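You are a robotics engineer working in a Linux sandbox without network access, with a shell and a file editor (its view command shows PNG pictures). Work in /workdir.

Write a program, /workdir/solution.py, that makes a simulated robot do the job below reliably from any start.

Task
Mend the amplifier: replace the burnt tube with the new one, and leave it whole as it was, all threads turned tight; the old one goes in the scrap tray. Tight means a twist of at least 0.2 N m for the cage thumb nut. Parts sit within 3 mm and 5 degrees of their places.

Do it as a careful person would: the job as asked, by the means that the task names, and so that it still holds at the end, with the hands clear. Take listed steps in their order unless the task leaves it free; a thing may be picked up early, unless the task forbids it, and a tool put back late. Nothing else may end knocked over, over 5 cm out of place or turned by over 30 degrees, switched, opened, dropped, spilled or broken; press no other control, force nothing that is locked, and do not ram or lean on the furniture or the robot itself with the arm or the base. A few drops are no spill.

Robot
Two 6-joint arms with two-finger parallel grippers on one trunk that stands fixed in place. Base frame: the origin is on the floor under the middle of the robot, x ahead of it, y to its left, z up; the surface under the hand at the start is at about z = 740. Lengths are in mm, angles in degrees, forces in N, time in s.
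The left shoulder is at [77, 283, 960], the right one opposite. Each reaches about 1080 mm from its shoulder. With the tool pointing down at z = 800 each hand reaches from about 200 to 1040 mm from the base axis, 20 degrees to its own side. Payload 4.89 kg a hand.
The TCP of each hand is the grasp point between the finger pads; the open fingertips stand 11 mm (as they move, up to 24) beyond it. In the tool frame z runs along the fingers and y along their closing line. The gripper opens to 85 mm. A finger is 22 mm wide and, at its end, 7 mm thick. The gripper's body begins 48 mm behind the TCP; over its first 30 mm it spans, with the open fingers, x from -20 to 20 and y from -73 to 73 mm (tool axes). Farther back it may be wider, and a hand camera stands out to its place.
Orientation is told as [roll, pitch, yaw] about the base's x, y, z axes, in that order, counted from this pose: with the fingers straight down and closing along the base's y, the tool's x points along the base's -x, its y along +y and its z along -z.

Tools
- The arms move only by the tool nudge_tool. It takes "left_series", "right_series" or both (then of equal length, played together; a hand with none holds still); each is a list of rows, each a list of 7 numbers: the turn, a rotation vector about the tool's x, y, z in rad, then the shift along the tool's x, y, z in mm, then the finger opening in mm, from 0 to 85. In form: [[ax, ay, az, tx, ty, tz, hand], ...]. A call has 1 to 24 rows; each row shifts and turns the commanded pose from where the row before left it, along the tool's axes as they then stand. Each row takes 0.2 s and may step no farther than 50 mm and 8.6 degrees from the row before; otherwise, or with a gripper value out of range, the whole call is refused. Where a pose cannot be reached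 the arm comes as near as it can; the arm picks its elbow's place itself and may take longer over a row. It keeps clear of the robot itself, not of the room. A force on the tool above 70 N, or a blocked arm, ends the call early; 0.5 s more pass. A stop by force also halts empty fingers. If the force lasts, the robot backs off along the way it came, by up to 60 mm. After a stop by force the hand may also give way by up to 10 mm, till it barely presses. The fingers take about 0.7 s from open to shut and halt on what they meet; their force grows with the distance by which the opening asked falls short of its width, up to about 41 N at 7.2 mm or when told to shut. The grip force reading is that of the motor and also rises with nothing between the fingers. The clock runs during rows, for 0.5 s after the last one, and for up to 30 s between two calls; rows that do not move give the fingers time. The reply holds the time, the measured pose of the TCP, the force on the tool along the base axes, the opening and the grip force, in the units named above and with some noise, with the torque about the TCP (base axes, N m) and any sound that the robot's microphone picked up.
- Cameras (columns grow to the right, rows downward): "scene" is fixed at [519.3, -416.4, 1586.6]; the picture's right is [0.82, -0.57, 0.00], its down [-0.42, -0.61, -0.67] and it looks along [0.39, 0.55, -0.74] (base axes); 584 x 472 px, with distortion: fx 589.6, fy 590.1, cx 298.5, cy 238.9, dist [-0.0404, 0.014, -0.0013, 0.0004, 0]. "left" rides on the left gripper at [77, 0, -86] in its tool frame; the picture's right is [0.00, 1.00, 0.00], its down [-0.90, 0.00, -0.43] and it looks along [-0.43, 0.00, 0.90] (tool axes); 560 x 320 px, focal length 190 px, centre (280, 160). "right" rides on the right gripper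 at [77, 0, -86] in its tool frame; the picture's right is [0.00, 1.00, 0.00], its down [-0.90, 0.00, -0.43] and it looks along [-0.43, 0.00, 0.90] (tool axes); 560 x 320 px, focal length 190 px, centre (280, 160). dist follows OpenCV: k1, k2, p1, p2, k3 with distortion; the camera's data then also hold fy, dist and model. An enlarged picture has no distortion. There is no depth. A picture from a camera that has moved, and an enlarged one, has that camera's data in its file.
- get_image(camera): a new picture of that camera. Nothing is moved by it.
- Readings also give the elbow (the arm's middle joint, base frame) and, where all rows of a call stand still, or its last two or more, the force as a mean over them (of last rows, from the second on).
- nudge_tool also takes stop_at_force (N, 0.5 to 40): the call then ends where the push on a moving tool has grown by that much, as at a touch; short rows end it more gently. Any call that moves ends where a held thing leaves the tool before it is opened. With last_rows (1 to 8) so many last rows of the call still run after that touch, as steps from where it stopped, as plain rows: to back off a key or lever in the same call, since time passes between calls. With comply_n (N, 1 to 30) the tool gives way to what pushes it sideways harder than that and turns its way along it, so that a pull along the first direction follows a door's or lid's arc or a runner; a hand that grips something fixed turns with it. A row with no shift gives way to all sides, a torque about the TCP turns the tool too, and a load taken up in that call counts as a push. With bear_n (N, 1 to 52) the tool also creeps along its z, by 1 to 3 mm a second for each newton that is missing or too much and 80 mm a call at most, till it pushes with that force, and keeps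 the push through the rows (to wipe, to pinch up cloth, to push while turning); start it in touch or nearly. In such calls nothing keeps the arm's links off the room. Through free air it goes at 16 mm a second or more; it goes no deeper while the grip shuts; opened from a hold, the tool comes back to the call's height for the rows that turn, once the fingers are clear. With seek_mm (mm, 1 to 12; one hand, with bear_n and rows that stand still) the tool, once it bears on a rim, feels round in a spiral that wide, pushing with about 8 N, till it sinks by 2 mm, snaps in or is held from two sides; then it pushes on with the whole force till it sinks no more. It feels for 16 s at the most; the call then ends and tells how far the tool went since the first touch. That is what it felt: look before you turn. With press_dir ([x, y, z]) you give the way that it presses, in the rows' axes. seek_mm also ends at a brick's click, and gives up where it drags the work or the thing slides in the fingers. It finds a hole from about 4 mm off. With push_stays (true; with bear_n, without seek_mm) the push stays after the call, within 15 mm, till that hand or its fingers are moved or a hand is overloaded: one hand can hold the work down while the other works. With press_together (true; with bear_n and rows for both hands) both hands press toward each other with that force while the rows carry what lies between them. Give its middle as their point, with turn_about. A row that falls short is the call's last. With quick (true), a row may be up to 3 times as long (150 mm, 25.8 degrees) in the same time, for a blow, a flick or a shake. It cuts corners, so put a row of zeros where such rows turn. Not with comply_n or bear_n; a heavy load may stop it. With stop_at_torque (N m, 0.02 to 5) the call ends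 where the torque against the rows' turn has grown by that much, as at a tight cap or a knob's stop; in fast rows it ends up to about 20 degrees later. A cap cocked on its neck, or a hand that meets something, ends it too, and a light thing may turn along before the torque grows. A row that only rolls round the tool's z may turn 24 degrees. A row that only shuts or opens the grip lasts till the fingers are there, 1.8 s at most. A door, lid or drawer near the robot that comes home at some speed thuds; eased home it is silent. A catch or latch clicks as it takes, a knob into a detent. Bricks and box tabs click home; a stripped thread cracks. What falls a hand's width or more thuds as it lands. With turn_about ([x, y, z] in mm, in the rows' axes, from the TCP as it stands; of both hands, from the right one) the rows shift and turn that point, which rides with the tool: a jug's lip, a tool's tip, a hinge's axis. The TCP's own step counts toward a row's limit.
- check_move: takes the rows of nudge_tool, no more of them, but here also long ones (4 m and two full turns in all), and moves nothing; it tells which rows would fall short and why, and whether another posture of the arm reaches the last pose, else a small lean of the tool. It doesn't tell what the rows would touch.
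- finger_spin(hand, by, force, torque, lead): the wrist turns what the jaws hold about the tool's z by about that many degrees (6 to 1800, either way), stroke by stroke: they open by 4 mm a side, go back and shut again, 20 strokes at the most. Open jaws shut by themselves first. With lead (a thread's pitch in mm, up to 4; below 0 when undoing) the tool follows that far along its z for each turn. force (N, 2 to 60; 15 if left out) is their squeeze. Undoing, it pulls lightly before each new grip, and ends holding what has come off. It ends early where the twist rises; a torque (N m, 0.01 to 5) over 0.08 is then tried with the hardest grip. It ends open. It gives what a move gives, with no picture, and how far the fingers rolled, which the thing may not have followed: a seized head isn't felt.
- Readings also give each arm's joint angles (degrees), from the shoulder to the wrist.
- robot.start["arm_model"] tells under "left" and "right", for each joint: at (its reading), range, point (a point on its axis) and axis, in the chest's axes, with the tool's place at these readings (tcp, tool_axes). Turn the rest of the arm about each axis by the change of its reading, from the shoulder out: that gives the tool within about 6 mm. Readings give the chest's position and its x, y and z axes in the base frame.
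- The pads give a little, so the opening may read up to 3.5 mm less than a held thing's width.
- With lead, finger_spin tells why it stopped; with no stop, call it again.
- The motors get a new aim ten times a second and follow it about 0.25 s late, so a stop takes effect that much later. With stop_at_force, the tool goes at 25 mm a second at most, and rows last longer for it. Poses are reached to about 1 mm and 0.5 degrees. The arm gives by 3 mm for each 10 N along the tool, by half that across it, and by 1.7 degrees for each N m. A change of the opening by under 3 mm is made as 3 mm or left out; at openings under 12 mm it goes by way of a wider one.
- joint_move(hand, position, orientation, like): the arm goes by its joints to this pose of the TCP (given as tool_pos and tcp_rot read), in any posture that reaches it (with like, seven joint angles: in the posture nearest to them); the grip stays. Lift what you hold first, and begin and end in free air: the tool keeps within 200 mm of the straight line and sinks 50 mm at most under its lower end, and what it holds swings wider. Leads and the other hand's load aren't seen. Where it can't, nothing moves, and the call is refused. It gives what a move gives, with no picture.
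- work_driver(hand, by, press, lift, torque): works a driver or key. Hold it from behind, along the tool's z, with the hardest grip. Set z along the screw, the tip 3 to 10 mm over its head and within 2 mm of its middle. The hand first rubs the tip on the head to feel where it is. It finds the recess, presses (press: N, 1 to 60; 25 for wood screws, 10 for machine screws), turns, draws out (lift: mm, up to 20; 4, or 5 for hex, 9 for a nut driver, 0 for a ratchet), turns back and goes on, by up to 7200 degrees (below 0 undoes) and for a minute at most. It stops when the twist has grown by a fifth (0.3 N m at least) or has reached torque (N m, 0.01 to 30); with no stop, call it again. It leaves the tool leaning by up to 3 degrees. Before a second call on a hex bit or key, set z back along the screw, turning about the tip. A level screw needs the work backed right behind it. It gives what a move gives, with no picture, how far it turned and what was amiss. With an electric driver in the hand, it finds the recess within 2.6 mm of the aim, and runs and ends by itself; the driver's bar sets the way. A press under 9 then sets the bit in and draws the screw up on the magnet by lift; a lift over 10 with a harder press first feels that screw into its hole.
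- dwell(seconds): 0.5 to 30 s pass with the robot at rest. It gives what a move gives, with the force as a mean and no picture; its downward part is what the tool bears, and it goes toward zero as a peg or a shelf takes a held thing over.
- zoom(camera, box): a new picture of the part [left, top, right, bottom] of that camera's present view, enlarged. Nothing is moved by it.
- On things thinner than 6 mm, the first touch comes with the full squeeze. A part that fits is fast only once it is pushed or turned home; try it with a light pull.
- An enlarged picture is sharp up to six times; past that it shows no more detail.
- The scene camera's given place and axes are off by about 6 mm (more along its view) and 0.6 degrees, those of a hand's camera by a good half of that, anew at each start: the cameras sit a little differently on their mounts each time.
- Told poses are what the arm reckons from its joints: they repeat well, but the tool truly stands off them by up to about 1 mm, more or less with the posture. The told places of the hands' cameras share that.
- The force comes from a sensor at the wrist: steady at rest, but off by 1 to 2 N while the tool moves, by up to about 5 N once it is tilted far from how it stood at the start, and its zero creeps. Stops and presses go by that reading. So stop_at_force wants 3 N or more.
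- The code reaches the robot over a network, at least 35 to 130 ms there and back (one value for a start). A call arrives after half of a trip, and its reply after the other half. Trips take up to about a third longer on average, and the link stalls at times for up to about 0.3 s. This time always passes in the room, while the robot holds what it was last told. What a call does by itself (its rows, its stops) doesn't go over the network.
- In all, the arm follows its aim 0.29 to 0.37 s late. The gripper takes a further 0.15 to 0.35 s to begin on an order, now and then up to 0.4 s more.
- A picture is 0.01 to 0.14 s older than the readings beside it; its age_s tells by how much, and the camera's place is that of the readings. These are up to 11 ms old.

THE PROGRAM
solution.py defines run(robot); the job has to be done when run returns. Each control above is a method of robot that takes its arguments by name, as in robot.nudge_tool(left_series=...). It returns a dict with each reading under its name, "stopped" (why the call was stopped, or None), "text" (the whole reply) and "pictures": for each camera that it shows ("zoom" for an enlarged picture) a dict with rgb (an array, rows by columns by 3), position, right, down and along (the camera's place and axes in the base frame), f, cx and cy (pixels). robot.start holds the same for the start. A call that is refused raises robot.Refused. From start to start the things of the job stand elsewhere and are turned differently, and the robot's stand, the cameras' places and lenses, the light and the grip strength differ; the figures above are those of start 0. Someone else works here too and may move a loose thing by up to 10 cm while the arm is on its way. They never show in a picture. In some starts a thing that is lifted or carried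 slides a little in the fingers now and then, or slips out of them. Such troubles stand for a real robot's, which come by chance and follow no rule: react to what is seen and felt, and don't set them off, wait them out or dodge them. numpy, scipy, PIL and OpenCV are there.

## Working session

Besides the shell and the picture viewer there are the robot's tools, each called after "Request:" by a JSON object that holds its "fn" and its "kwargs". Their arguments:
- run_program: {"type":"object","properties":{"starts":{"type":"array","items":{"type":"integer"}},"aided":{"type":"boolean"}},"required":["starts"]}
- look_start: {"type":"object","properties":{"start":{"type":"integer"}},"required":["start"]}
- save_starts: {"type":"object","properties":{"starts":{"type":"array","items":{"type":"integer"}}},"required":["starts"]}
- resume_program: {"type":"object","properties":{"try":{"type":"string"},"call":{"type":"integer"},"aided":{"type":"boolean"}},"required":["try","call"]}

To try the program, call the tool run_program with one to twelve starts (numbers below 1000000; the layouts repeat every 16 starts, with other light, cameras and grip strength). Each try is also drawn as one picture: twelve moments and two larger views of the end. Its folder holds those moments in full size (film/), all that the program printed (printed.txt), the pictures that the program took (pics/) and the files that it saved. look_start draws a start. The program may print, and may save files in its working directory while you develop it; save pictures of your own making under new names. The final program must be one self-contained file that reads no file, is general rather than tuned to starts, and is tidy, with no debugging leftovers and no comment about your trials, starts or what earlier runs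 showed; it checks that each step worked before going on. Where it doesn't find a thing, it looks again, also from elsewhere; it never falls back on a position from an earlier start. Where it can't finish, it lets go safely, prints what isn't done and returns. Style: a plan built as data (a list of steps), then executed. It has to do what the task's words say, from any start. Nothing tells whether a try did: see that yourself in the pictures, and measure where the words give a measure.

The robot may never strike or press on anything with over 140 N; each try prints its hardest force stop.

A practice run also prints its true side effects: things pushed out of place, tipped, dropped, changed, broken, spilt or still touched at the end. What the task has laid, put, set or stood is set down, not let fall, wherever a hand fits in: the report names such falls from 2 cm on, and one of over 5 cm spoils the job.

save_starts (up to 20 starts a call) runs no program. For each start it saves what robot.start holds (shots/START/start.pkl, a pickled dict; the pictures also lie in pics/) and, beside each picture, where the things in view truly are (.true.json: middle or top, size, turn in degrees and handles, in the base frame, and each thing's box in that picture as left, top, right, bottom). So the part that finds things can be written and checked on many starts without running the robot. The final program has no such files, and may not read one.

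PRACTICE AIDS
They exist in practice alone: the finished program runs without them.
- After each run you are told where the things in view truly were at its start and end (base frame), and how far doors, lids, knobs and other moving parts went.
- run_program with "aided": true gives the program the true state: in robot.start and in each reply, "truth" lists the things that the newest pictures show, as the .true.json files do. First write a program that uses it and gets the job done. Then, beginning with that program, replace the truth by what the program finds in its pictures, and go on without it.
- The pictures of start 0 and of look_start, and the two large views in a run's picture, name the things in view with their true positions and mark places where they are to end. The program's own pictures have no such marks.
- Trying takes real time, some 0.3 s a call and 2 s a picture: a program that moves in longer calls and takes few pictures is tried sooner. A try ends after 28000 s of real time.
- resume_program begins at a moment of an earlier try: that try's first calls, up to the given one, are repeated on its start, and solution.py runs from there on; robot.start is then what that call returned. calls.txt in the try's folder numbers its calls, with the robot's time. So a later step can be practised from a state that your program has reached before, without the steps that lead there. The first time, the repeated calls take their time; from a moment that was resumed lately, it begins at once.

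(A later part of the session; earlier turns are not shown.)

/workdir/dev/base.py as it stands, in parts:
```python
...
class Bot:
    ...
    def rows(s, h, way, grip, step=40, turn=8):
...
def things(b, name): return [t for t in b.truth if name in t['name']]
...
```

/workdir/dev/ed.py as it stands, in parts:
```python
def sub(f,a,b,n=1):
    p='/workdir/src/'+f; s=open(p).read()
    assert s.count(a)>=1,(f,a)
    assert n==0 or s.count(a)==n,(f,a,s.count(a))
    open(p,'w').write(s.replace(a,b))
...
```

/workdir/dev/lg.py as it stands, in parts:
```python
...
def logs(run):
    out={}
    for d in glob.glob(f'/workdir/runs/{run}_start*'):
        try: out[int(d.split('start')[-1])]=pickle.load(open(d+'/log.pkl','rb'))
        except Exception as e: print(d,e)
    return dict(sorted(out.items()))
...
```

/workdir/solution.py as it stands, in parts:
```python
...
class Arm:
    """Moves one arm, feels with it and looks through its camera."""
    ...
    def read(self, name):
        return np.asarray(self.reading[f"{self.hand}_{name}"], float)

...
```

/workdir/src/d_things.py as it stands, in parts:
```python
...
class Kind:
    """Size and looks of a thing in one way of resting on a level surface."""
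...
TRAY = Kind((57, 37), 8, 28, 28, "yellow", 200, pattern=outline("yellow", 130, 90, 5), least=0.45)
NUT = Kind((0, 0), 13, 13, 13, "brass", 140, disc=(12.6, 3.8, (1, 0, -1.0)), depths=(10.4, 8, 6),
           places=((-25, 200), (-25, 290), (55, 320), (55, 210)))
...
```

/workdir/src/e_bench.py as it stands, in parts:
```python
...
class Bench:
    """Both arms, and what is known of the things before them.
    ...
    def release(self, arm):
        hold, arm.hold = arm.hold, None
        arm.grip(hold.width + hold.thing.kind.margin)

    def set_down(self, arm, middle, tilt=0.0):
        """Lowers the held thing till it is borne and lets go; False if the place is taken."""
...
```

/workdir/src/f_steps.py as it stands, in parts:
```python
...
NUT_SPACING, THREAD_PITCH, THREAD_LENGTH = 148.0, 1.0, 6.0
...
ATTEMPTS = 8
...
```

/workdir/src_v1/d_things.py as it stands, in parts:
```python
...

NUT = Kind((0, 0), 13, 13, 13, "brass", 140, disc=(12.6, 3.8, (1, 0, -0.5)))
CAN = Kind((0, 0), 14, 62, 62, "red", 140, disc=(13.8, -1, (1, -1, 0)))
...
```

```bash
cd /workdir; sed -n 1,290p src/e_bench.py
```

```text
# ---------------------------------------------------------------------------- the bench

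class Bench:
    """Both arms, and what is known of the things before them.

    The amplifier's frame has its origin on the chassis under the burnt tube; at() takes places
    as (ahead, left, up) from there.
    """

    NUT_TOP, TUBE_TOP, MAT, TABLE = 86.0, 55.0, -49.0, -60.0
    FLOORS = (  # middle of the top, half length and half width, rounding
        ((0, 0, TABLE), (2000, 2000), 0),                                       # table
        ((70, 0, MAT), (140, 380), 0),                                          # repair board
        ((25, 0, 0), (75, 125), 0))                                             # chassis
    FITTINGS = (
        ((-56, -88, -8), (10, 30), 0),                                          # knob and switch
        ((70, 0, 56), (30, 110), 0),                                            # transformers
        ((0, 0, 10), (0, 0), 14),                                               # socket
        ((0, 40, TUBE_TOP), (0, 0), 13), ((0, -40, TUBE_TOP), (0, 0), 13),      # good tubes
        ((0, 74, NUT_TOP), (0, 0), 8), ((0, -74, NUT_TOP), (0, 0), 8))          # posts
    REST = {"left": (560.0, 400.0, 980.0), "right": (520.0, -350.0, 980.0)}

    def __init__(self, robot):
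        self.left, self.right = Arm(robot, "left"), Arm(robot, "right")
        self.origin, self.heading, self.resting = None, 0.0, set()
        self.setbacks, self.chance = 0, np.random.default_rng(0)
        self.things = {thing.name: thing for thing in (
            Thing("left nut", NUT, NUT_ON_EDGE), Thing("right nut", NUT, NUT_ON_EDGE),
            Thing("cage", CAGE, CAGE_ON_SIDE), Thing("can", CAN, CAN_LYING),
            Thing("burnt tube", BURNT_TUBE), Thing("new tube", NEW_TUBE),
            Thing("tray", TRAY), Thing("stand", STAND))}

    # ---- where things are

    def at(self, ahead, left, up):
        return self.origin + turned(yaw=self.heading) @ [ahead, left, up]

    def place_amplifier(self, nuts):
        """Sets the amplifier's frame and the homes of its parts by the tops of both nuts."""
        across = nuts[0] - nuts[1]
        self.heading = np.degrees(np.arctan2(-across[0], across[1]))
        self.origin = np.mean(nuts, axis=0) - self.NUT_TOP * UP
        homes = {"left nut": nuts[0], "right nut": nuts[1], "cage": self.at(0, 0, 73),
                 "can": self.at(0, 0, 64), "burnt tube": self.at(0, 0, 28.5),
                 "new tube": self.at(0, 0, 28.5)}
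        for name, home in homes.items():
            self.things[name].home = home
            if self.things[name].fitted:
                self.mark_fitted(self.things[name])

    def mark_fitted(self, thing):
        thing.kind, thing.fitted = thing.postures[0], True
        thing.middle, thing.heading = thing.home, self.heading + 90

    def fixed(self, parts):
        return [Block(self.at(*top), self.heading, half, rounding) for top, half, rounding in parts]

    def floors(self):
        """The surfaces that a thing can come to rest on, from low to high."""
        cage = self.things["cage"]
        return self.fixed(self.FLOORS) + ([cage.block()] if cage.fitted and not cage.astray else [])

    def others(self, but=None):
        held = [arm.hold.thing for arm in (self.left, self.right) if arm.hold]
        return [thing for thing in self.things.values()
                if thing.middle is not None and thing not in (but, *held)]

    def blocks(self, but=None):
        """All that stands in the way."""
        if self.origin is None:
            return []
        upright_tube, = self.fixed([((0, 0, self.TUBE_TOP), (0, 0), 13)])
        return self.fixed(self.FLOORS + self.FITTINGS) + [
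            upright_tube if thing.fitted and thing.kind.rolls else thing.block()
            for thing in self.others(but)]

    def resting_at(self, kind, place):
        """The middle of such a thing when it rests at that place."""
        floor = max(block.top[2] for block in self.floors() if block.beside(place) < 0)
        return np.array([place[0], place[1], floor + kind.rise])

    def scrapped(self, thing):
        return thing.kind is BURNT_TUBE and self.things["tray"].block().beside(thing.middle) < -12

    # ---- moving

    def choose(self, arm, options, points, room, blocks, headroom=0.0, test=None):
        """The cheapest of (cost, position, axes) within reach that keeps the points clear.

        Less room than asked costs extra. After setbacks the costs are shaken, to try other ways.
        """
        shake, best = 0.4 * self.setbacks, (np.inf, None, None)
        options = [(cost + shake * self.chance.random(), *pose) for cost, *pose in options]
        for cost, position, axes in sorted(options, key=lambda option: option[0]):
            if cost >= best[0]:
                break
            if test and not test(position, axes):
                continue
            placed = position + points @ axes.T
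            clearance = min(block.distance(placed).min() for block in blocks)
            cost += 8 * max(0.0, 1 - clearance / room)
            if clearance > room / 4 and cost < best[0] and arm.reaches(position, axes, headroom):
                best = cost, position, axes
        if best[1] is None:
            raise NoRoom(f"the {arm.hand} hand finds no room to get there")
        return best[1:]

    def travel(self, arm, position, axes, opening=None):
        """Goes to a pose over whatever is in the way, and carries a held thing low."""
        if opening is None:
            opening = arm.opening
        points, blocks = arm.points(max(opening, arm.opening)), self.blocks()

        def raised(place, own):
            placed = place + points @ own.T
            lacks = [block.top[2] + 14 - placed[block.beside(placed) < 18, 2].min(initial=np.inf)
                     for block in blocks]
            return place + max([0.0, *lacks]) * UP

        def within_reach(place, own):
            inward = (arm.hinges[0] - place) * [1, 1, 0] / apart(arm.hinges[0], place)
            for back in range(0, 200, 10):
                nearer = raised(place + back * inward, own)
                if arm.joints_for(nearer, own, 10) is not None:
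                    return nearer, own
            raise Trouble(f"the {arm.hand} hand finds no way")

        start, goal = arm.aim, (position, axes)
        way = between(start, goal, steps_between(start, goal, 25))[:-1]
        if arm.hold:
            way = [(np.array([*place[:2], min(start[0][2], position[2])]), own) for place, own in way]
        way = [(raised(*start), start[1]), *(within_reach(*pose) for pose in way), (raised(*goal), axes)]
        heights = ndimage.maximum_filter1d([place[2] for place, _ in way], 3, mode="nearest")
        way = [(np.array([*place[:2], height]), own) for (place, own), height in zip(way, heights)]
        rows = arm.rows_to(way[:1], 25) + [arm.still()]
        arm.opening = opening
        stopped = arm.play(rows + arm.rows_to(way[1:] + [goal], 40) + [arm.still()])
        self.check_hold(arm)
        if stopped or np.linalg.norm(arm.pose[0] - position) > 6:
            arm.shift(25 * UP)
            raise Trouble(f"the {arm.hand} hand did not get through")

    def rest(self, arm):
        if arm not in self.resting:
            self.travel(arm, np.array(self.REST[arm.hand]), attitude(0), 85.0)
            self.resting.add(arm)

    def use(self, arm):
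        """Clears the bench for one arm."""
        self.rest(self.right if arm is self.left else self.left)
        self.resting.discard(arm)
        return arm

    # ---- looking

    def aim_camera(self, arm, point, radius, distance, yaw=None, lean=0.0, slant=0.0, spread=180):
        """Brings the camera to that distance from a point, slanted so far from straight above.

        It looks toward yaw, or up to spread beside that.
        """
        if yaw is None:
            yaw = angles_of(arm.aim[1])[2]
        options, turns, tilts = [], range(-spread, spread + 1, 30), (0, -12, 12, -24, 24)
        for turn, tip, roll, more in itertools.product(turns, tilts, tilts, (0, 40, 80)):
            axes = attitude(yaw + turn, lean + tip, roll)
            camera = point + turned(0, -slant, yaw + turn) @ UP * (distance + more)
            cost = abs(turn) / 45 + np.hypot(tip, roll) / 12 + more / 40
            options.append((cost, camera - axes @ arm.CAMERA, axes))
        pose = self.choose(arm, options, arm.points(85), 15, self.blocks(),
                           test=lambda position, axes: arm.sees(position, axes, ring(point, radius)))
        self.travel(arm, *pose, 85.0)

    def guesses(self, arm, thing, around):
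        """Where to look for a thing: where it was left, then what shows in wider pictures."""
        kind = thing.postures[0]
        if thing.middle is not None:
            around = thing.middle
            if not thing.astray:
                yield around
        for ahead, left, yaw in ((0, 0, 0), (-110, 0, 60), (-40, -130, -40), (-40, 130, 40)):
            middle = self.at(0, 0, self.MAT + 0.6 * kind.height)
            middle[:2] = around[:2] + (ahead, left)
            try:
                self.aim_camera(arm, middle, 20, 270, self.heading + yaw, slant=15)
            except Trouble:
                continue
            view, places = arm.look(), []
            table, board, *tops = self.floors()
            for floor in [*tops[::-1], board]:
                for block in self.blocks(thing):
                    if block.top[2] > floor.top[2] + 1:
                        view.hide(block.points(block.top[2] - floor.top[2]))
                middle[2] = floor.top[2] + 0.6 * kind.height
                extent = -20 if kind is STAND else 280 if floor is board else 0
                places += [place for place in spots(view, middle, 230, kind.shade, kind.width)
                           if floor.beside(place) < extent and place[0] < self.at(190, 0, 0)[0]][:3]
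            yield from sorted(places, key=lambda place: apart(place, around))[:4]
            if kind is BURNT_TUBE and apart(self.things["tray"].middle, around) < 120:
                yield self.things["tray"].middle

    def recognise(self, arm, thing, guess):
        """Posture, middle and heading of the thing as the camera shows it near guess, or None."""
        for kind in thing.postures:
            middle, reach = self.resting_at(kind, guess), 14 + kind.radius / 3
            fit = kind.measure(arm.zoom(ring(middle, kind.radius + reach)), middle, reach)
            if fit:
                return kind, self.resting_at(kind, fit[0]), fit[1]
        return None

    def find(self, arm, thing, around=None, yaw=None, lean=0.0):
        """Measures a loose thing from straight above, and searches for it where it has gone."""
        kind = thing.postures[0]
        for guess in self.guesses(arm, thing, around):
            for _ in range(3):
                point = self.resting_at(kind, guess)
                try:
                    self.aim_camera(arm, point, min(kind.radius + 3, 75), kind.distance, yaw, lean)
                except Trouble:
                    break
                seen = self.recognise(arm, thing, guess)
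                if seen is None:
                    break
                if np.linalg.norm(self.resting_at(kind, seen[1]) - point) < 5 + kind.width / 10:
                    thing.kind, thing.middle, thing.heading = seen
                    return
                guess = seen[1]
        raise Trouble(f"the {thing.name} is not to be seen")

    def calibrate(self, arm, things, views):
        """Looks at fixed discs from many sides; returns where they are and corrects the camera."""
        sightings = []
        for number, yaw, lean, slant in views:
            thing = things[number]
            self.aim_camera(arm, thing.middle, 24, 150, self.heading + yaw, lean, slant)
            view = arm.zoom(ring(thing.middle, 36))
            fit = thing.kind.measure(view, thing.middle, 20)
            if fit:
                sightings.append((number, view, fit[0]))
        if len(sightings) < len(views) - 2:
            raise Trouble(f"the {things[0].name} does not show clearly")
        return arm.calibrate(sightings, np.array([thing.middle for thing in things]))

    # ---- taking

    def check_hold(self, arm):
        """Notes where the held thing has fallen, if it is gone from the fingers."""
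        hold = arm.hold
        if hold and (arm.dropped or arm.read("width") < hold.width - 6):
            thing, place, arm.hold = hold.thing, arm.pose[0] + arm.pose[1] @ hold.middle, None
            thing.fitted, thing.astray = False, True
            thing.middle = self.resting_at(thing.kind, place)
            if apart(place, thing.home) < 25:
                self.mark_fitted(thing)
            raise Trouble(f"the {thing.name} has slipped from the fingers")

    def grasp(self, arm, thing, position, axes, width=None, own_axes=None):
        """Comes up to a pose along the fingers and shuts them on the thing."""
        width = width or thing.kind.width
        before = position - APPROACH * axes[:, 2]
        self.travel(arm, before, axes, width + thing.kind.margin)
        arm.settle(before, axes)
        if arm.feel(position, 5) and np.linalg.norm(arm.pose[0] - position) > 3:
            arm.follow([(before, axes)])
            raise Trouble(f"the fingers met something on the way to the {thing.name}")
        position, axes = arm.pose
        arm.grip(0.0)
        if abs(arm.read("width") - width + 0.8) > 3:
            arm.grip(width + thing.kind.margin)
            arm.follow([(before, axes)])
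            raise Trouble(f"the fingers missed the {thing.name}")
        level = turned(yaw=thing.heading)
        own_axes = axes.T @ (level if own_axes is None else own_axes)
        middle = axes.T @ (thing.middle - position) * [1, 0, 1]
        shape = (thing.block().points(thing.kind.height) - thing.middle) @ level
        arm.hold = Hold(thing, width, middle, own_axes, middle + shape @ own_axes.T)
        arm.dropped = False

    def pick(self, arm, thing, options, width=None):
        """Grasps a loose thing in the best of these poses."""
        hand = arm.points((width or thing.kind.width) + thing.kind.margin)
        swept = np.vstack([hand, hand - [0, 0, APPROACH / 2], hand - [0, 0, APPROACH]])
        astray, thing.astray = thing.astray, True
        pose = self.choose(arm, options, swept, 3.0, self.blocks(thing), 45)
        thing.astray = astray
        self.grasp(arm, thing, *pose, width)

    def grips(self, arm, thing, turns, leans=(0,), rolls=(0,), slides=(0,), width=None):
        """(cost, position, axes) for gripping a loose thing from above."""
```

```bash
cd /workdir; sed -n 291,560p src/e_bench.py
```

```text
        reach, yaw = fingertip_reach(width or thing.kind.width), angles_of(arm.aim[1])[2]
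        for turn, lean, roll in itertools.product(turns, leans, rolls):
            axes = attitude(thing.heading + turn, lean, roll)
            effort = abs(wrapped(thing.heading + turn - yaw)) / 500 + abs(lean) / 25 + abs(roll) / 20
            for slide, (rank, depth) in itertools.product(slides, enumerate(thing.kind.depths)):
                position = thing.middle + slide * toward(thing.heading) + (depth - reach) * axes[:, 2]
                yield effort + abs(slide) / thing.kind.radius * 4 + rank / 2, position, axes

    def pick_upright(self, arm, thing):
        """Takes a loose nut, can or cage squarely from above."""
        self.find(arm, thing, yaw=self.heading + (90 if thing.kind.disc else 0))
        if thing.kind.righting:
            thing.astray = True
            raise Trouble(f"the {thing.name} has fallen over")
        self.pick(arm, thing, self.grips(arm, thing, range(0, 360, 30 if thing.kind.disc else 180)))

    def pick_anyhow(self, arm, thing):
        """Takes a loose thing, leaning as its neighbours ask, and by its ends if hemmed in."""
        kind, leans = thing.kind, range(-30, 31, 10)
        turns = range(0, 360, 30 if kind.disc else 180)
        rolls = range(-24, 25, 8) if kind.rolls else (0,)
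        slides = np.unique(np.linspace(-0.5, 0.5, 7) * kind.half[0])
        try:
            self.pick(arm, thing, self.grips(arm, thing, turns, leans, rolls, slides))
        except NoRoom:
            if not kind.rolls:
                raise
            self.pick(arm, thing, self.grips(arm, thing, (90, 270), leans, width=kind.length), kind.length)

    def grip_fitted(self, thing, yaw=None):
        """Takes hold of a part where it sits in the amplifier."""
        arm, kind = self.use(self.left), thing.kind
        if kind.rolls:
            axes = attitude(self.heading, 45)
            self.grasp(arm, thing, slanted_grip(thing.home - 4.5 * UP, axes), axes,
                       own_axes=turned(0, -90, self.heading))
        else:
            position = thing.home + (fingertip_reach(kind.width) - kind.depths[0]) * UP
            self.grasp(arm, thing, position, attitude(thing.heading if yaw is None else yaw))
        return arm

    def lift_off(self, arm):
        """Draws the held part straight up off its socket or studs."""
        thing, start = arm.hold.thing, arm.aim[0]
        caught = arm.feel(start + 32 * UP, thing.kind.pull)
        self.check_hold(arm)
        if caught:
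            arm.feel(start)
            raise Trouble(f"the {thing.name} is caught")
        thing.fitted = False

    # ---- putting

    def release(self, arm):
        hold, arm.hold = arm.hold, None
        arm.grip(hold.width + hold.thing.kind.margin)

    def set_down(self, arm, middle, tilt=0.0):
        """Lowers the held thing till it is borne and lets go; False if the place is taken."""
        hold, thing, options = arm.hold, arm.hold.thing, []
        rolls = range(-40, 41, 4) if thing.kind.rolls else (tilt,)
        for turn, roll in itertools.product(range(-180, 180, 30), rolls):
            axes = turned(roll, 0, self.heading + 90 + turn) @ hold.axes.T
            swing = abs(angles_of(axes)[2] - angles_of(arm.aim[1])[2])
            cost = swing / 500 + (0 if thing.kind.disc else abs(turn) / 60) + 4 * abs(axes[2, 1]) + axes[2, 2]
            options.append((cost, middle - axes @ hold.middle + 36 * UP, axes))
        above, axes = self.choose(arm, options, arm.points(0), 10, self.blocks(), 20)
        self.travel(arm, above, axes)
        arm.settle(above, axes)
        arm.feel(above - 54 * UP)
        self.check_hold(arm)
        position, axes = arm.pose
        if above[2] - position[2] < 20:
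            return False
        own = axes @ hold.axes
        thing.middle = np.array([*(position + axes @ hold.middle)[:2], middle[2]])
        thing.heading = np.degrees(np.arctan2(own[1, 0], own[0, 0]))
        self.release(arm)
        arm.shift(-45 * axes[:, 2], 15)
        return True

    def park(self, arm, tilt=0.0):
        """Sets the held thing down at the first of its parking places that is free."""
        thing = arm.hold.thing
        for ahead, left in thing.kind.places:
            middle = self.resting_at(thing.kind, self.at(ahead, left, 0))
            if all(other.block().beside(middle) > thing.kind.radius + 35 for other in self.others()):
                if self.set_down(arm, middle, tilt):
                    thing.astray = bool(thing.kind.righting)
                    return
        raise Trouble(f"there is no free place for the {thing.name}")

    def probe(self, arm, seat, rim, slack):
        """Lowers the held thing till it is borne, sidestepping what it only grazes.

        Returns how far above the seat it has stopped. slack is the force read in free air.
        """
        height = np.inf
        for _ in range(5):
            arm.feel(np.array([*arm.aim[0][:2], seat[2] - 12]))
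            self.check_hold(arm)
            before, height = height, arm.pose[0][2] - seat[2]
            push = arm.read("force") - slack
            aside = np.hypot(*push[:2])
            if height < rim / 2:
                break
            if aside > max(1.5, push[2]):
                arm.shift(0.9 * push * [1, 1, 0] / aside)
            elif height < 1.4 * rim or before - height < 0.7:
                break
        return height

    def feel_in(self, arm, middle, axes, above, rim, spacing, stretch):
        """Lowers the held thing onto its seat; where it lands on the rim, it tries all round.

        It goes by feel from so far above, and stops higher by rim where it misses. The tries
        lie spacing apart, and reach farther by stretch where the thing can shift in the fingers.
        Returns the force read in free air.
        """
        seat, across = middle - axes @ arm.hold.middle, axes[:, 1]
        grid = [(i + j % 2 / 2, 0.87 * j) for i, j in itertools.product(range(-8, 9), range(-4, 5))]
        grid.sort(key=lambda offset: np.hypot(offset[0], stretch * offset[1]))
        places = [seat + spacing * (i * np.cross(across, UP) + j * across) for i, j in grid[:50]]
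        self.travel(arm, seat + above * UP, axes)
        slack, hover, stops, expected = arm.read("force"), above, [], 0.0
        while places and sum(height > 3 * rim for height, _ in stops) < 8:
            place = places.pop(0)
            arm.settle(place + hover * UP, axes)
            height = self.probe(arm, seat, rim, slack)
            if height < expected + rim / 2:
                return slack
            lowest, best = min(stops + [(height, place)], key=lambda stop: stop[0])
            steps = [other - lowest for other, _ in stops + [(height, place)]]
            if lowest < 14 and not expected and any(0.75 * rim < step < 1.3 * rim for step in steps):
                if lowest == height:    # it has slid in the fingers, and the rim lies higher too
                    return slack
                expected = lowest
                places.insert(0, best)
            stops.append((height, place))
            hover = max(height for height, _ in stops[-6:]) + 2.5
            arm.shift((hover - height) * UP)
        raise Trouble(f"the {arm.hold.thing.name} does not find its seat")

    def press_home(self, arm, top, slack):
        """Pushes the held can or tube down till it snaps in, at need with the fingertips."""
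        thing = arm.hold.thing
        snapped = arm.push_down(slack)
        self.mark_fitted(thing)
        self.release(arm)
        arm.shift(-APPROACH * arm.aim[1][:, 2], 15)
        if not snapped:
            thing.astray, touch = True, top + fingertip_reach(0) * UP
            self.travel(arm, touch + 20 * UP, attitude(self.heading + 90), 0.0)
            slack = arm.read("force")
            arm.feel(touch - 4 * UP)
            if arm.pose[0][2] - touch[2] > 5 or not arm.push_down(slack):
                raise Trouble(f"the {thing.name} does not snap in")
            thing.astray = False

    # ---- after a mishap

    def point_at_top(self, arm, thing):
        """Turns a fallen can's or cage's heading so that its plain end counts as the top."""
        kind, upright, roughness = thing.kind, thing.postures[0], []
        centre = thing.middle + (kind.height / 2 - kind.rise) * UP
        for turn in (0, 180):
            out = turned(yaw=thing.heading + turn) @ turned(*kind.righting) @ UP
            face, inward = centre + upright.height / 2 * out, np.degrees(np.arctan2(-out[1], -out[0]))
            self.aim_camera(arm, face, 15, 160, inward, 25, 50, spread=30)
            along, up = np.meshgrid(np.linspace(-0.33, 0.33, 80), np.linspace(-0.33, 0.33, 40))
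            points = face + along[..., None] * upright.length * np.cross(out, UP) + up[..., None] * kind.height * UP
            colours = arm.zoom(ring(face, upright.radius + 10)).colours(points)
            roughness.append(np.log(colours[..., 0] + 10).std())
        thing.heading += 180 * (roughness[0] > roughness[1])

    def stand_up(self, thing):
        """Sets a fallen nut, can or cage upright again."""
        arm = self.use(self.left)
        self.find(arm, thing)
        kind, upright = thing.kind, thing.postures[0]
        if kind is upright:
            thing.astray = False
            return
        if upright is not NUT:
            self.point_at_top(arm, thing)
        if kind.rolls:
            poses = attitude(thing.heading, -45), attitude(thing.heading + 180, 45)
            point = thing.middle + 4.5 * toward(thing.heading)
            self.pick(arm, thing, [(0, slanted_grip(point, axes), axes) for axes in poses])
        else:
            self.pick(arm, thing, self.grips(arm, thing, (0, 180)))
        hold = arm.hold
        centre = hold.middle + (kind.height / 2 - kind.rise) * hold.axes[:, 2]
        hold.axes = hold.axes @ turned(*kind.righting)
        hold.middle, thing.kind = centre + upright.height / 2 * hold.axes[:, 2], upright
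        self.park(arm, 0.0 if kind.rolls else CAGE_TILT)

    def fetch(self, thing):
        """Brings a loose thing to its parking place with whichever hand can get at it."""
        arms = sorted((self.left, self.right), key=lambda arm: apart(arm.hinges[0], thing.middle))
        for arm in arms[::-1] if self.setbacks % 3 == 2 else arms:
            self.find(self.use(arm), thing)
            if self.scrapped(thing):
                thing.astray = False
                return
            try:
                self.pick_anyhow(arm, thing)
            except NoRoom:
                continue
            return self.park(arm)
        raise Trouble(f"no hand can get at the {thing.name}")

    def gather(self):
        """Brings what has fallen or sits badly back to its parking place, upright."""
        for thing in self.things.values():
            if thing.astray and thing.fitted:
                try:
                    self.grip_fitted(thing)
                except Trouble:
                    thing.fitted = False
                    thing.middle = self.resting_at(thing.kind, thing.home)
                else:
                    thing.astray = False
                    self.lift_off(self.left)
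                    self.park(self.left)
            if thing.astray:
                self.fetch(thing)
            if thing.astray:
                self.stand_up(thing)

    def let_go(self):
        """Frees both hands: what they carry is parked, or else set down where it is."""
        for arm in (self.left, self.right):
            try:
                self.check_hold(arm)
                if arm.hold and not arm.hold.thing.fitted:
                    self.park(arm)
            except Trouble:
                if arm.hold:
                    arm.feel(arm.pose[0] - 250 * UP)
                    thing = arm.hold.thing
                    thing.middle, thing.astray = self.resting_at(thing.kind, arm.pose[0]), True
            if arm.hold:
                self.release(arm)


APPROACH = 36.0
CAGE_TILT = -24.0    # the hand cannot turn the cage farther, and from here it tips upright


def slanted_grip(point, axes):
    """Where the hand holds a round thing at 45 degrees, so that it can both stand and lie."""
    return point - 21.5 * axes[:, 2]
```

```bash
cd /workdir; cat src/f_steps.py; cat dev/shim.py dev/rep.py dev/plan_test.py dev/r.sh dev/ed.py
```

```text
# ---------------------------------------------------------------------------- the steps

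NUT_SPACING, THREAD_PITCH, THREAD_LENGTH = 148.0, 1.0, 6.0
STROKE = 300.0
TIGHT, TIGHT_ENOUGH = 0.3, 0.25    # N m


def spot_nuts(arm):
    """The tops of the left and the right thumb nut, as far as the uncorrected camera tells."""
    for x, y, yaw in ((800, 190, 0), (780, 300, -25), (760, 90, 0), (680, 190, 0)):
        arm.follow([(np.array([x, y, TABLE_HEIGHT + 280]), attitude(yaw, 10))])
        middle, nuts = np.array([x + 40, y, TABLE_HEIGHT + Bench.NUT_TOP - Bench.TABLE]), []
        for place in spots(arm.look(), middle, 230, "brass", NUT.width)[:6]:
            fit = NUT.measure(arm.zoom(ring(place, 38)), place, 22)
            if fit:
                for other in nuts:
                    if abs(apart(other, fit[0]) - NUT_SPACING) < 10:
                        return sorted((other, fit[0]), key=lambda nut: -nut[1])
                nuts.append(fit[0])
    raise Trouble("the thumb nuts are not to be seen")


def measure_amplifier(bench):
    """Finds the two nuts, and by them the amplifier and the left camera's true mount."""
    for arm in (bench.left, bench.right):
        arm.balance(np.array([660.0, arm.pose[0][1] / 2, TABLE_HEIGHT]))
    arm = bench.use(bench.left)
    if bench.origin is not None:
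        bench.travel(arm, np.array(bench.REST["left"]), attitude(0))
    bench.place_amplifier(spot_nuts(arm))
    for name in ("left nut", "right nut", "cage", "can", "burnt tube"):
        bench.mark_fitted(bench.things[name])
    views = ((0, 0, 35, 55), (0, -60, 0, 29), (0, -130, 0, 0), (1, -60, 0, 29), (1, 30, 10, 35),
             (1, 90, 0, 0), (0, 150, -30, -5), (0, 120, 0, 29), (0, 40, 0, 29))
    nuts = bench.calibrate(arm, [bench.things["left nut"], bench.things["right nut"]], views)
    if abs(apart(*nuts) - NUT_SPACING) > 2:
        raise Trouble("the thumb nuts were not measured well")
    nuts[:, 2] = nuts[:, 2].mean()
    bench.place_amplifier(nuts)


def survey_supplies(bench):
    """Corrects the right camera by the tube stand, and finds the tray and the new tube."""
    arm, stand = bench.use(bench.right), bench.things["stand"]
    bench.find(arm, stand, bench.at(-20, -220, 0))
    views = ((0, 130, 0, 0), (0, 90, 0, 29), (0, 30, 35, 50), (0, -20, 0, 29), (0, -80, 0, 0),
             (0, -140, -30, 0), (0, -150, 0, 29))
    stand.middle = bench.calibrate(arm, [stand], views)[0]
    bench.find(arm, bench.things["tray"], bench.at(30, -260, 0))
    bench.find(arm, bench.things["new tube"], bench.at(-40, -220, 0))


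def stroke_middle(arm, place):
    """The yaw about which the wrist has room for a whole stroke."""
    joints = arm.joints_for(place, attitude(0))
    if joints is None:
        raise Trouble("the nut is out of reach")
    return float(np.clip(-joints[5], -12, 12))


def next_stroke(bench, arm, angle, height, pushes):
    """Takes a fresh grip on the nut, nearer to its axis by the forces felt in the last stroke."""
    centre = arm.aim[0][:2] + 0.1 * np.mean(pushes, axis=0)[:2]
    arm.regrip(NUT.width + NUT.margin, angle, np.array([*centre, height]))
    bench.check_hold(arm)


def undo_nut(bench, name):
    nut = bench.things[name]
    if not nut.fitted:
        return
    arm = bench.grip_fitted(nut, stroke_middle(bench.left, nut.home) - STROKE / 2)
    bottom, lead = arm.aim[0][2], THREAD_PITCH * STROKE / 360
    for stroke in range(1, 16):
        push = arm.read("force")
        if arm.spin(-STROKE):
            raise Trouble(f"the {name} does not turn")
        pushes = push, arm.read("force")
        if stroke * lead > THREAD_LENGTH:
            arm.shift(4 * UP, 2)
            if pushes[1][2] - arm.read("force")[2] < 2.5:
                bench.lift_off(arm)
                return bench.park(arm)
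        next_stroke(bench, arm, STROKE, bottom + min(stroke * lead, THREAD_LENGTH), pushes)
    raise Trouble(f"the {name} does not come off")


def take_off(bench, name):
    thing = bench.things[name]
    if thing.fitted:
        arm = bench.grip_fitted(thing)
        bench.lift_off(arm)
        bench.park(arm)


def scrap_burnt_tube(bench):
    arm, tube, tray = bench.use(bench.right), bench.things["burnt tube"], bench.things["tray"]
    for _ in range(2):
        bench.find(arm, tray)
        bench.find(arm, tube)
        if bench.scrapped(tube):
            return
        bench.pick_anyhow(arm, tube)
        if not bench.set_down(arm, tray.middle + (4 + tube.kind.rise - TRAY.rise) * UP):
            raise Trouble("something is in the way in the tray")
    raise Trouble("the burnt tube is not in the tray")


def fetch_new_tube(bench):
    bench.fetch(bench.things["new tube"])


def plug_in_new_tube(bench):
    arm, tube = bench.use(bench.left), bench.things["new tube"]
    bench.find(arm, tube, yaw=tube.heading, lean=-25)
    axes = attitude(tube.heading, -45)
    bench.pick(arm, tube, [(0, slanted_grip(tube.middle - 4.5 * toward(tube.heading), axes), axes)])
    arm.snapped = False
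    slack = bench.feel_in(arm, tube.home, attitude(bench.heading, 45), 20, 7.0, 1.4, 2.5)
    bench.press_home(arm, bench.at(0, 0, bench.TUBE_TOP), slack)


def put_on_can(bench):
    arm, can = bench.use(bench.left), bench.things["can"]
    bench.pick_upright(arm, can)
    arm.snapped = False
    slack = bench.feel_in(arm, can.home, attitude(bench.heading + 90), 68, 8.5, 1.6, 1.2)
    bench.press_home(arm, can.home, slack)


def follow_amplifier(bench):
    """The chassis stands loose; the can shows how far the work has shifted it."""
    arm, can = bench.use(bench.left), bench.things["can"]
    bench.aim_camera(arm, can.home, 17, CAN.distance)
    fit = CAN.measure(arm.zoom(ring(can.home, 30)), can.home, 12)
    if fit is None:
        raise Trouble("the can is not to be seen on its socket")
    if apart(fit[0], can.home) > 1:
        bench.place_amplifier([bench.things[name].home + fit[0] - can.home
                               for name in ("left nut", "right nut")])


def put_on_cage(bench):
    arm, cage = bench.use(bench.left), bench.things["cage"]
    bench.pick_upright(arm, cage)
    bench.feel_in(arm, cage.home, attitude(bench.heading + 90), 99, 13.5, 1.5, 1.5)
    bench.mark_fitted(cage)
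    bench.release(arm)


def screw_on_nut(bench, name):
    arm, nut = bench.use(bench.left), bench.things[name]
    undo_nut(bench, name)    # where an attempt has left it jammed
    bench.pick_upright(arm, nut)
    first = stroke_middle(arm, nut.home) + STROKE / 2
    bench.feel_in(arm, nut.home + THREAD_LENGTH * UP, attitude(first), 18, 6.7, 1.1, 1.2)
    bench.mark_fitted(nut)
    bottom = nut.home[2] + fingertip_reach(NUT.width) - NUT.depths[0]
    centre = arm.pose[0] + arm.pose[1] @ arm.hold.middle
    arm.regrip(NUT.width + NUT.margin, 0, np.array([*centre[:2], bottom + THREAD_LENGTH]))
    depth, twist = 0.0, 0.0
    for _ in range(20):
        push, step = arm.read("force"), 23.5 if depth < THREAD_LENGTH - 1.5 else 8.0
        if arm.spin(STROKE, step, stop_at_torque=0.12):
            for _ in range(10):
                twist = max(twist, arm.read("ft_torque")[2])
                if twist < TIGHT:
                    arm.spin(1.0)
        swept = first - angles_of(arm.aim[1])[2]
        depth += THREAD_PITCH * swept / 360
        if twist >= TIGHT:
            break
        next_stroke(bench, arm, -swept, bottom + max(THREAD_LENGTH - depth, 0), (push, arm.read("force")))
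    if twist < TIGHT_ENOUGH or depth < THREAD_LENGTH - 1:
        raise Trouble(f"the {name} does not come tight on the cage")
    bench.release(arm)


def withdraw(bench):
    for arm in (bench.left, bench.right):
        bench.rest(arm)


PLAN = [
    ("measure the amplifier", measure_amplifier),
    ("find the tray and the new tube", survey_supplies),
    ("undo the left nut", undo_nut, "left nut"),
    ("undo the right nut", undo_nut, "right nut"),
    ("take off the cage", take_off, "cage"),
    ("take off the screening can", take_off, "can"),
    ("pull the burnt tube", take_off, "burnt tube"),
    ("lay the burnt tube in the scrap tray", scrap_burnt_tube),
    ("fetch the new tube", fetch_new_tube),
    ("plug in the new tube", plug_in_new_tube),
    ("put on the screening can", put_on_can),
    ("check the can and the amplifier's place", follow_amplifier),
    ("put on the cage", put_on_cage),
    ("tighten the left nut", screw_on_nut, "left nut"),
    ("tighten the right nut", screw_on_nut, "right nut"),
    ("withdraw the hands", withdraw),
]
ATTEMPTS = 8


def carry_out(robot, bench, what, action, *arguments):
    """Tries one step a few times and tells whether it got done."""
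    for bench.setbacks in range(ATTEMPTS):
        try:
            if action is not withdraw:
                bench.gather()
            action(bench, *arguments)
            return True
        except (Trouble, robot.Refused) as trouble:
            print(f"{what}: {trouble}")
            bench.let_go()
    return False


def run(robot):
    bench = Bench(robot)
    for number, step in enumerate(PLAN):
        if not carry_out(robot, bench, *step):
            print("Not done:", "; ".join(what for what, *_ in PLAN[number:]))
            carry_out(robot, bench, *PLAN[-1])
            return
    print("The amplifier is mended.")


# ---- development logging (not part of the final program)
import pickle as _pk, traceback as _tb, time as _tm
LOG = []
class _Rec:
    def __init__(s, robot):
        s._r = robot; s.start = robot.start; s.Refused = robot.Refused; s.truth = {}; s.clock = 0; s.n = 0; s.last_truth = None
    def __getattr__(s, name):
        f = getattr(s._r, name)
        def call(**k):
            r = f(**k); s.n += 1; s.clock = r.get('clock', s.clock)
            if 'truth' in r: s.last_truth = r['truth']
            e = dict(t='call', n=s.n, name=name, clock=s.clock, args={a: (len(b) if a.endswith('series') else b) for a, b in k.items()})
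            for h in ('left', 'right'):
                if h + '_series' in k:
                    e.update(hand=h, pos=r[h+'_tool_pos'], rot=r[h+'_tcp_rot'], F=r[h+'_force'], T=r[h+'_ft_torque'], w=r[h+'_width'], stopped=r['stopped'],
                             extra=[l for l in r['text'].split('\n') if 'allow a turn' not in l and not l.startswith(('left_', 'right_', 'chest', 'clock', 'stopped'))])
            LOG.append(e)
            if 'left the tool' in (r.get('stopped') or '') and 'truth' in r:
                s._r.dwell(seconds=1.0); t = s._r.get_image(camera='scene')['truth']; s.n += 2
                LOG.append(dict(t='slip', n=s.n, truth=t))
            return r
        return call
def _pack(v):
    p = dict(v.picture); p['rgb'] = cv2.imencode('.png', np.asarray(p['rgb']))[1]
    return dict(picture=p, tool_axes=v.tool_axes, gains=v.gains, position=v.position, axes=v.axes, hidden=cv2.imencode('.png', v.hidden)[1])
_run, _carry, _measure, _spots, _cal, _fp, _fd = run, carry_out, Thing.measure, spots, Arm.calibrate, fit_pattern, fit_disc
_R = [None]; _raw = [None]
def fit_pattern(*a):
    _raw[0] = _fp(*a); return _raw[0]
def fit_disc(*a):
    _raw[0] = _fd(*a); return _raw[0]
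def _m(self, view, guess, reach):
    out = _measure(self, view, guess, reach)
    LOG.append(dict(t='measure', n=_R[0].n, name=self.name, view=_pack(view), guess=guess, reach=reach, out=out, raw=_raw[0], truth=_R[0].last_truth))
    return out
Thing.measure = _m
def spots(view, middle, half, name, size):
    out = _spots(view, middle, half, name, size)
    LOG.append(dict(t='spots', n=_R[0].n, view=_pack(view), args=(middle, half, name, size), out=out, truth=_R[0].last_truth))
    return out
def _c(self, sightings, marks):
    out = _cal(self, sightings, marks)
    LOG.append(dict(t='cal', n=_R[0].n, hand=self.hand, mount=self.mount, marks=out, count=len(sightings)))
    return out
Arm.calibrate = _c
def carry_out(robot, bench, what, *a):
    LOG.append(dict(t='step', n=robot.n, what=what, clock=robot.clock, cpu=_tm.process_time(),
                    state=dict(origin=bench.origin, heading=bench.heading, things={k: (t.middle, t.heading, t.home, t.fitted) for k, t in bench.things.items()},
                               arms={h.hand: (h.mount, h.gains, h.aim, h.opening) for h in (bench.left, bench.right)})))
    if STOP_AT and what == STOP_AT: raise SystemExit
    return _carry(robot, bench, what, *a)
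STOP_AT = None
def run(robot):
    _R[0] = _Rec(robot)
    try: _run(_R[0])
    except SystemExit: print('stopped before', STOP_AT)
    except Exception: print(_tb.format_exc()[-1200:])
    _pk.dump(LOG, open('log.pkl', 'wb'))
import sys,pickle,glob,re,numpy as np,cv2
sys.path.insert(0,'/workdir/dev')
from lg import *
S={}
exec(''.join(open(f).read() for f in sorted(glob.glob('/workdir/src/[a-f]_*.py'))),S) if False else None
def src():
    import types; m=types.ModuleType('sol'); sys.modules['sol']=m
    exec(''.join(open(f).read() for f in sorted(glob.glob('/workdir/src/[a-f]_*.py'))),m.__dict__); return m
def view(m,d):
    p=dict(d['picture']); p['rgb']=cv2.imdecode(p['rgb'],1)
    v=m.View(p,d['tool_axes'],np.zeros(6),d['gains']); v.position=d['position']; v.axes=d['axes']; v.hidden=cv2.imdecode(d['hidden'],0); return v
TN={'left nut':'cage thumb nut','right nut':'cage thumb nut','cage':'black tube cage','can':'red screening can','tray':'amp scrap','burnt tube':'burnt tube','new tube':'new tube'}
def true_of(e):
    c=[t for t in (e['truth'] or []) if t['name']==TN.get(e['name'])]
    if not c: return None
    return min(c,key=lambda t:np.linalg.norm(np.array(t.get('centre',t.get('top')))[:2]-e['guess'][:2]))
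def calls(l,a=0,b=1e9):
    for e in l:
        if not a<=e['n']<=b: continue
        if e['t']=='step': print('==',e['what'],e['clock'])
        elif e['t']=='call' and 'pos' in e: print(e['n'],e['clock'],e['hand'][0],list(e['args'].values()),e['pos'],e['rot'],'F',e['F'],'T',e['T'][2],'w',e['w'],(e['stopped'] or '')[:60],' '.join(e['extra'])[:100])
        elif e['t']=='measure':
            t=true_of(e); print('   measure',e['name'],e['guess'].round(1),'->',None if e['raw'] is None else [np.round(x,2) for x in e['raw']],'ok' if e['out'] else 'NONE',t and (t.get('centre',t.get('top')),t['yaw'],t.get('tilt')))
        elif e['t']=='spots': print('   spots',e['args'][2],[p[:2].round() for p in e['out'][:4]])
        elif e['t']=='slip': print('   SLIP'); [print('      ',t['name'],t.get('centre',t.get('top')),t['yaw'],t.get('tilt')) for t in e['truth']]
        elif e['t']=='cal': print('   cal',e['hand'],e['mount'].round(2),e['marks'].round(2).tolist(),e['count'])
if __name__=='__main__':
    L=logs(sys.argv[1]); calls(L[int(sys.argv[2])],*map(float,sys.argv[3:]))
import sys; sys.path.insert(0,'/workdir/dev')
from rep import *
import itertools,time
m=src()
class R:
    def __init__(s,k): s.start=pickle.load(open(f'/workdir/shots/{k}/start.pkl','rb'))
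def bench_of(run,k,step):
    l=logs(run)[k]; st=[e for e in l if e['t']=='step' and e['what']==step][0]['state']
    b=m.Bench(R(k)); b.origin,b.heading=st['origin'],st['heading']
    for n,(mid,h,home,f) in st['things'].items():
        t=b.things[n]; t.middle,t.heading,t.home,t.fitted=mid,h,home,f
    return b
if __name__=='__main__':
    b=bench_of('016',14,'fetch the new tube'); thing=b.things['new tube']; print(thing.middle,thing.heading,b.things['stand'].middle)
    blocks=b.blocks(thing)
    for arm in (b.right,b.left):
        pts=arm.points(30); res=[]
        for turn, lean, roll in itertools.product((0, 180), range(-30, 31, 10), range(-24, 25, 8)):
            axes = m.attitude(thing.heading + turn, lean, roll)
            for slide, depth in itertools.product(range(-18, 19, 3), (7, 5, 3)):
                p = thing.middle + slide * m.toward(thing.heading)-(23.8 - depth) * axes[:, 2]
                d=[bl.distance(p+pts@axes.T).min() for bl in blocks]
                if min(d)>0: res.append((round(min(d),1),int(np.argmin(d)),turn,lean,roll,slide,depth,arm.reaches(p,axes,0),arm.reaches(p,axes,50)))
        res.sort(reverse=True); print(arm.hand,len(res)); [print(r) for r in res[:8]]; print([r for r in res if r[-1]][:5])
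#!/bin/bash
python3 /workdir/dev/rep.py "$@" | sed 's/np.float64//g; s/array//g; s/stopped in row//; s/the force on the tool/F/; s/(left hand)//; s/(right hand)//; s/, / /g; s/\.0\b//g' | cut -c1-165
def sub(f,a,b,n=1):
    p='/workdir/src/'+f; s=open(p).read()
    assert s.count(a)>=1,(f,a)
    assert n==0 or s.count(a)==n,(f,a,s.count(a))
    open(p,'w').write(s.replace(a,b))
def cut(f,a,b,new):
    p='/workdir/src/'+f; s=open(p).read(); i=s.index(a); j=s.index(b,i+1) if b else len(s)
    open(p,'w').write(s[:i]+new+s[j:])
```

```bash
cd /workdir; cat > /tmp/e.py <<'EOF'
import sys; sys.path.insert(0,'/workdir/dev')
from ed import *
sub('d_things.py','disc=(12.6, 3.8, (1, 0, -1.0))','disc=(12.6, 3.8, (1, 0, -0.5))')
sub('e_bench.py','''        thing.heading = np.degrees(np.arctan2(own[1, 0], own[0, 0]))
        self.release(arm)''','''        thing.heading = np.degrees(np.arctan2(own[1, 0], own[0, 0]))
        thing.astray = bool(thing.kind.righting)
        self.release(arm)''')
sub('e_bench.py','''                if self.set_down(arm, middle, tilt):
                    thing.astray = bool(thing.kind.righting)
                    return''','''                if self.set_down(arm, middle, tilt):
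                    return''')
sub('f_steps.py','if stroke * lead > THREAD_LENGTH:','if stroke * lead > THREAD_LENGTH or bench.setbacks:')
sub('f_steps.py','''    for bench.setbacks in range(ATTEMPTS):
        try:''','''    for attempt in range(ATTEMPTS):
        bench.setbacks = attempt
        try:''')
EOF
python3 /tmp/e.py
cat > dev/shim.py <<'EOF'


# ---- development logging (not part of the final program)
import pickle as _pk, traceback as _tb, time as _tm
LOG = []
FAULT = 0.0; FAULT_ONLY = None; NO_PUSH = False; FAULT_SEED = 0; FAULT_ROWS = (3, 30)
_B = [None]; _STEP = ['']
class _Rec:
    def __init__(s, robot):
        s._r = robot; s.start = robot.start; s.Refused = robot.Refused; s.truth = {}; s.clock = 0; s.n = 0; s.last_truth = None
        s.rng = np.random.default_rng([int(abs(sum(robot.start['left_tool_pos']) * 10)), int(np.asarray(robot.start['pictures']['scene']['rgb']).sum()), FAULT_SEED])
        s.hold = None; s.left = None; s.done = set()
    def raw(s, name, **k):
        r = getattr(s._r, name)(**k); s.n += 1; s.clock = r.get('clock', s.clock)
        if 'truth' in r: s.last_truth = r['truth']
        e = dict(t='call', n=s.n, name=name, clock=s.clock, args={a: (len(b) if a.endswith('series') else b) for a, b in k.items()})
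        for h in ('left', 'right'):
            if h + '_series' in k:
                e.update(hand=h, pos=r[h+'_tool_pos'], rot=r[h+'_tcp_rot'], F=r[h+'_force'], T=r[h+'_ft_torque'], w=r[h+'_width'], stopped=r['stopped'],
                         extra=[l for l in r['text'].split('\n') if 'allow a turn' not in l and not l.startswith(('left_', 'right_', 'chest', 'clock', 'stopped'))])
        LOG.append(e)
        return r
    def landed(s, r, fake):
        t = None
        if 'truth' in r:
            s.raw('dwell', seconds=1.5); t = s.raw('get_image', camera='scene')['truth']
        LOG.append(dict(t='slip', n=s.n, truth=t or [], fake=fake))
    def nudge_tool(s, **k):
        key = [a for a in k if a.endswith('series')][0]; hand = key[:-7]; arm = getattr(_B[0], hand); rows = k[key]; hold = arm.hold
        if hold is not s.hold:
            s.hold = hold; s.left = None
            if hold and _STEP[0] not in s.done and (not FAULT_ONLY or any(w in _STEP[0] for w in FAULT_ONLY)) and s.rng.random() < FAULT:
                s.left = int(s.rng.integers(*FAULT_ROWS))
        if hold and s.left is not None and not hold.thing.fitted and len(k) == 1:
            for i, row in enumerate(rows):
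                if np.linalg.norm(row[3:6]) > 5 and row[6] == 0:
                    s.left -= 1
                    if s.left < 0:
                        s.left = None; s.done.add(_STEP[0]); w = hold.width + 9
                        s.raw('nudge_tool', **{key: rows[:i] + [row[:6] + [w], [0.] * 6 + [w], [0.] * 6 + [w]]})
                        r = s.raw('nudge_tool', **{key: [[0.] * 7]})
                        if r[hand + '_width'] < hold.width - 6:
                            r = dict(r); r['stopped'] = 'the held thing left the tool (injected)'; s.landed(r, True); return r
                        return s.raw('nudge_tool', **{key: rows[i + 1:] or [[0.] * 7]})
        r = s.raw('nudge_tool', **k)
        if 'left the tool' in (r.get('stopped') or ''): s.landed(r, False)
        return r
    def __getattr__(s, name):
        return lambda **k: s.raw(name, **k)
def _pack(v):
    p = dict(v.picture); p['rgb'] = cv2.imencode('.png', np.asarray(p['rgb']))[1]
    return dict(picture=p, tool_axes=v.tool_axes, gains=v.gains, position=v.position, axes=v.axes, hidden=cv2.imencode('.png', v.hidden)[1])
_run, _carry, _measure, _spots, _cal, _fp, _fd, _pd, _let = run, carry_out, Kind.measure, spots, Arm.calibrate, fit_pattern, fit_disc, Arm.push_down, Bench.let_go
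_R = [None]; _raw = [None]
_KN = {id(v): k for k, v in list(globals().items()) if isinstance(v, Kind)}
def fit_pattern(*a):
    _raw[0] = _fp(*a); return _raw[0]
def fit_disc(*a):
    _raw[0] = _fd(*a); return _raw[0]
def _m(self, view, guess, reach):
    out = _measure(self, view, guess, reach)
    LOG.append(dict(t='measure', n=_R[0].n, name=_KN[id(self)], view=_pack(view), guess=guess.copy(), reach=reach, out=out, raw=_raw[0], truth=_R[0].last_truth))
    return out
Kind.measure = _m
def spots(view, middle, half, name, size):
    out = _spots(view, middle, half, name, size)
    LOG.append(dict(t='spots', n=_R[0].n, view=_pack(view), args=(middle.copy(), half, name, size), out=out, truth=_R[0].last_truth))
    return out
def _c(self, sightings, marks):
    out = _cal(self, sightings, marks)
    LOG.append(dict(t='cal', n=_R[0].n, hand=self.hand, mount=self.mount, marks=out, count=len(sightings)))
    return out
Arm.calibrate = _c
def _p(self, slack):
    return self.snapped if NO_PUSH and self.hold else _pd(self, slack)
Arm.push_down = _p
def _state(bench):
    return dict(origin=bench.origin, heading=bench.heading, things={k: (t.middle, t.heading, t.home, t.fitted, t.astray, _KN[id(t.kind)]) for k, t in bench.things.items()},
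                arms={h.hand: (h.mount, h.gains, h.aim, h.opening) for h in (bench.left, bench.right)})
def _l(self):
    import sys
    e = sys.exc_info()
    LOG.append(dict(t='trouble', n=_R[0].n, text=str(e[1]), where=[f.name for f in _tb.extract_tb(e[2])][1:], state=_state(self)))
    return _let(self)
Bench.let_go = _l
def carry_out(robot, bench, what, *a):
    _B[0] = bench; _STEP[0] = what
    LOG.append(dict(t='step', n=robot.n, what=what, clock=robot.clock, cpu=_tm.process_time(), state=_state(bench)))
    if STOP_AT and what == STOP_AT: raise SystemExit
    return _carry(robot, bench, what, *a)
STOP_AT = None
def run(robot):
    _R[0] = _Rec(robot)
    try: _run(_R[0])
    except SystemExit: print('stopped before', STOP_AT)
    except Exception: print(_tb.format_exc()[-1200:])
    _pk.dump(LOG, open('log.pkl', 'wb'))
EOF
cat > dev/build.sh <<'EOF'
#!/bin/bash
# build.sh final | dev ["python settings, e.g. STOP_AT='x'; FAULT=0.4"]
cd /workdir; cat src/[a-f]_*.py > solution.py
if [ "$1" = dev ]; then cat dev/shim.py >> solution.py; [ -n "$2" ] && echo "$2" >> solution.py; fi
python3 -m py_compile solution.py && wc -l solution.py
EOF
python3 - <<'EOF'
s=open('/workdir/dev/rep.py').read()
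s=s.replace("TN={","TN={'NUT':'cage thumb nut','NUT_ON_EDGE':'cage thumb nut','CAGE':'black tube cage','CAGE_ON_SIDE':'black tube cage','CAN':'red screening can','CAN_LYING':'red screening can','TRAY':'amp scrap','BURNT_TUBE':'burnt tube','NEW_TUBE':'new tube',")
s=s.replace("        elif e['t']=='cal':","        elif e['t']=='trouble': print('   TROUBLE',e['text'],'/'.join(e['where']))\n        elif e['t']=='cal':")
open('/workdir/dev/rep.py','w').write(s)
EOF
cat dev/lg.py; dev/build.sh dev
python3 - <<'EOF'
import sys; sys.path.insert(0,'/workdir/dev')
from rep import *
L=logs('016')
for k,l in sorted(L.items()):
    c=[e for e in l if e['t']=='call' and 'pos' in e and e['hand']=='left' and e['w']>80]
    T=np.array([e['T'] for e in c]); print(k,len(c),T[:,2].min(),T[:,2].max(),T[-3:,2])
EOF
```

```text
import pickle,glob,re,numpy as np,cv2
from PIL import Image, ImageDraw
def logs(run):
    out={}
    for d in glob.glob(f'/workdir/runs/{run}_start*'):
        try: out[int(d.split('start')[-1])]=pickle.load(open(d+'/log.pkl','rb'))
        except Exception as e: print(d,e)
    return dict(sorted(out.items()))
def mont(ims,cols,path='/workdir/pics/m.png',labels=None,scale=1):
    ims=[Image.fromarray(np.ascontiguousarray(i if i.ndim==3 else np.dstack([i]*3)).astype(np.uint8)) for i in ims]
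    if scale!=1: ims=[i.resize((int(i.width*scale),int(i.height*scale)),Image.LANCZOS) for i in ims]
    W=max(i.width for i in ims);H=max(i.height for i in ims)
    M=Image.new('RGB',(W*cols,H*((len(ims)+cols-1)//cols)))
    for i,im in enumerate(ims):
        if labels: ImageDraw.Draw(im).text((3,3),str(labels[i]),fill=(255,255,0))
        M.paste(im,((i%cols)*W,(i//cols)*H))
    M.save(path)
1436 solution.py
1 56 -0.03 0.05 [-0.02 -0.02 -0.01]
2 79 -0.06 0.02 [-0.02 -0.03 -0.03]
3 22 -0.1 0.01 [ 0.   -0.02 -0.02]
6 20 -0.03 0.13 [ 0.   -0.02 -0.01]
8 20 -0.1 0.04 [ 0.   -0.04 -0.01]
9 20 -0.05 0.08 [-0.01 -0.01  0.01]
10 20 -0.15 0.03 [ 0.03 -0.01  0.01]
11 20 -0.03 0.05 [ 0.   -0.01  0.  ]
12 88 -0.04 0.24 [-0.02 -0.01 -0.03]
13 20 -0.01 0.13 [-0.01  0.01  0.  ]
14 12 -0.04 0.03 [-0.02 -0.03 -0.04]
15 20 -0.09 0.0 [-0.02 -0.02 -0.02]
```

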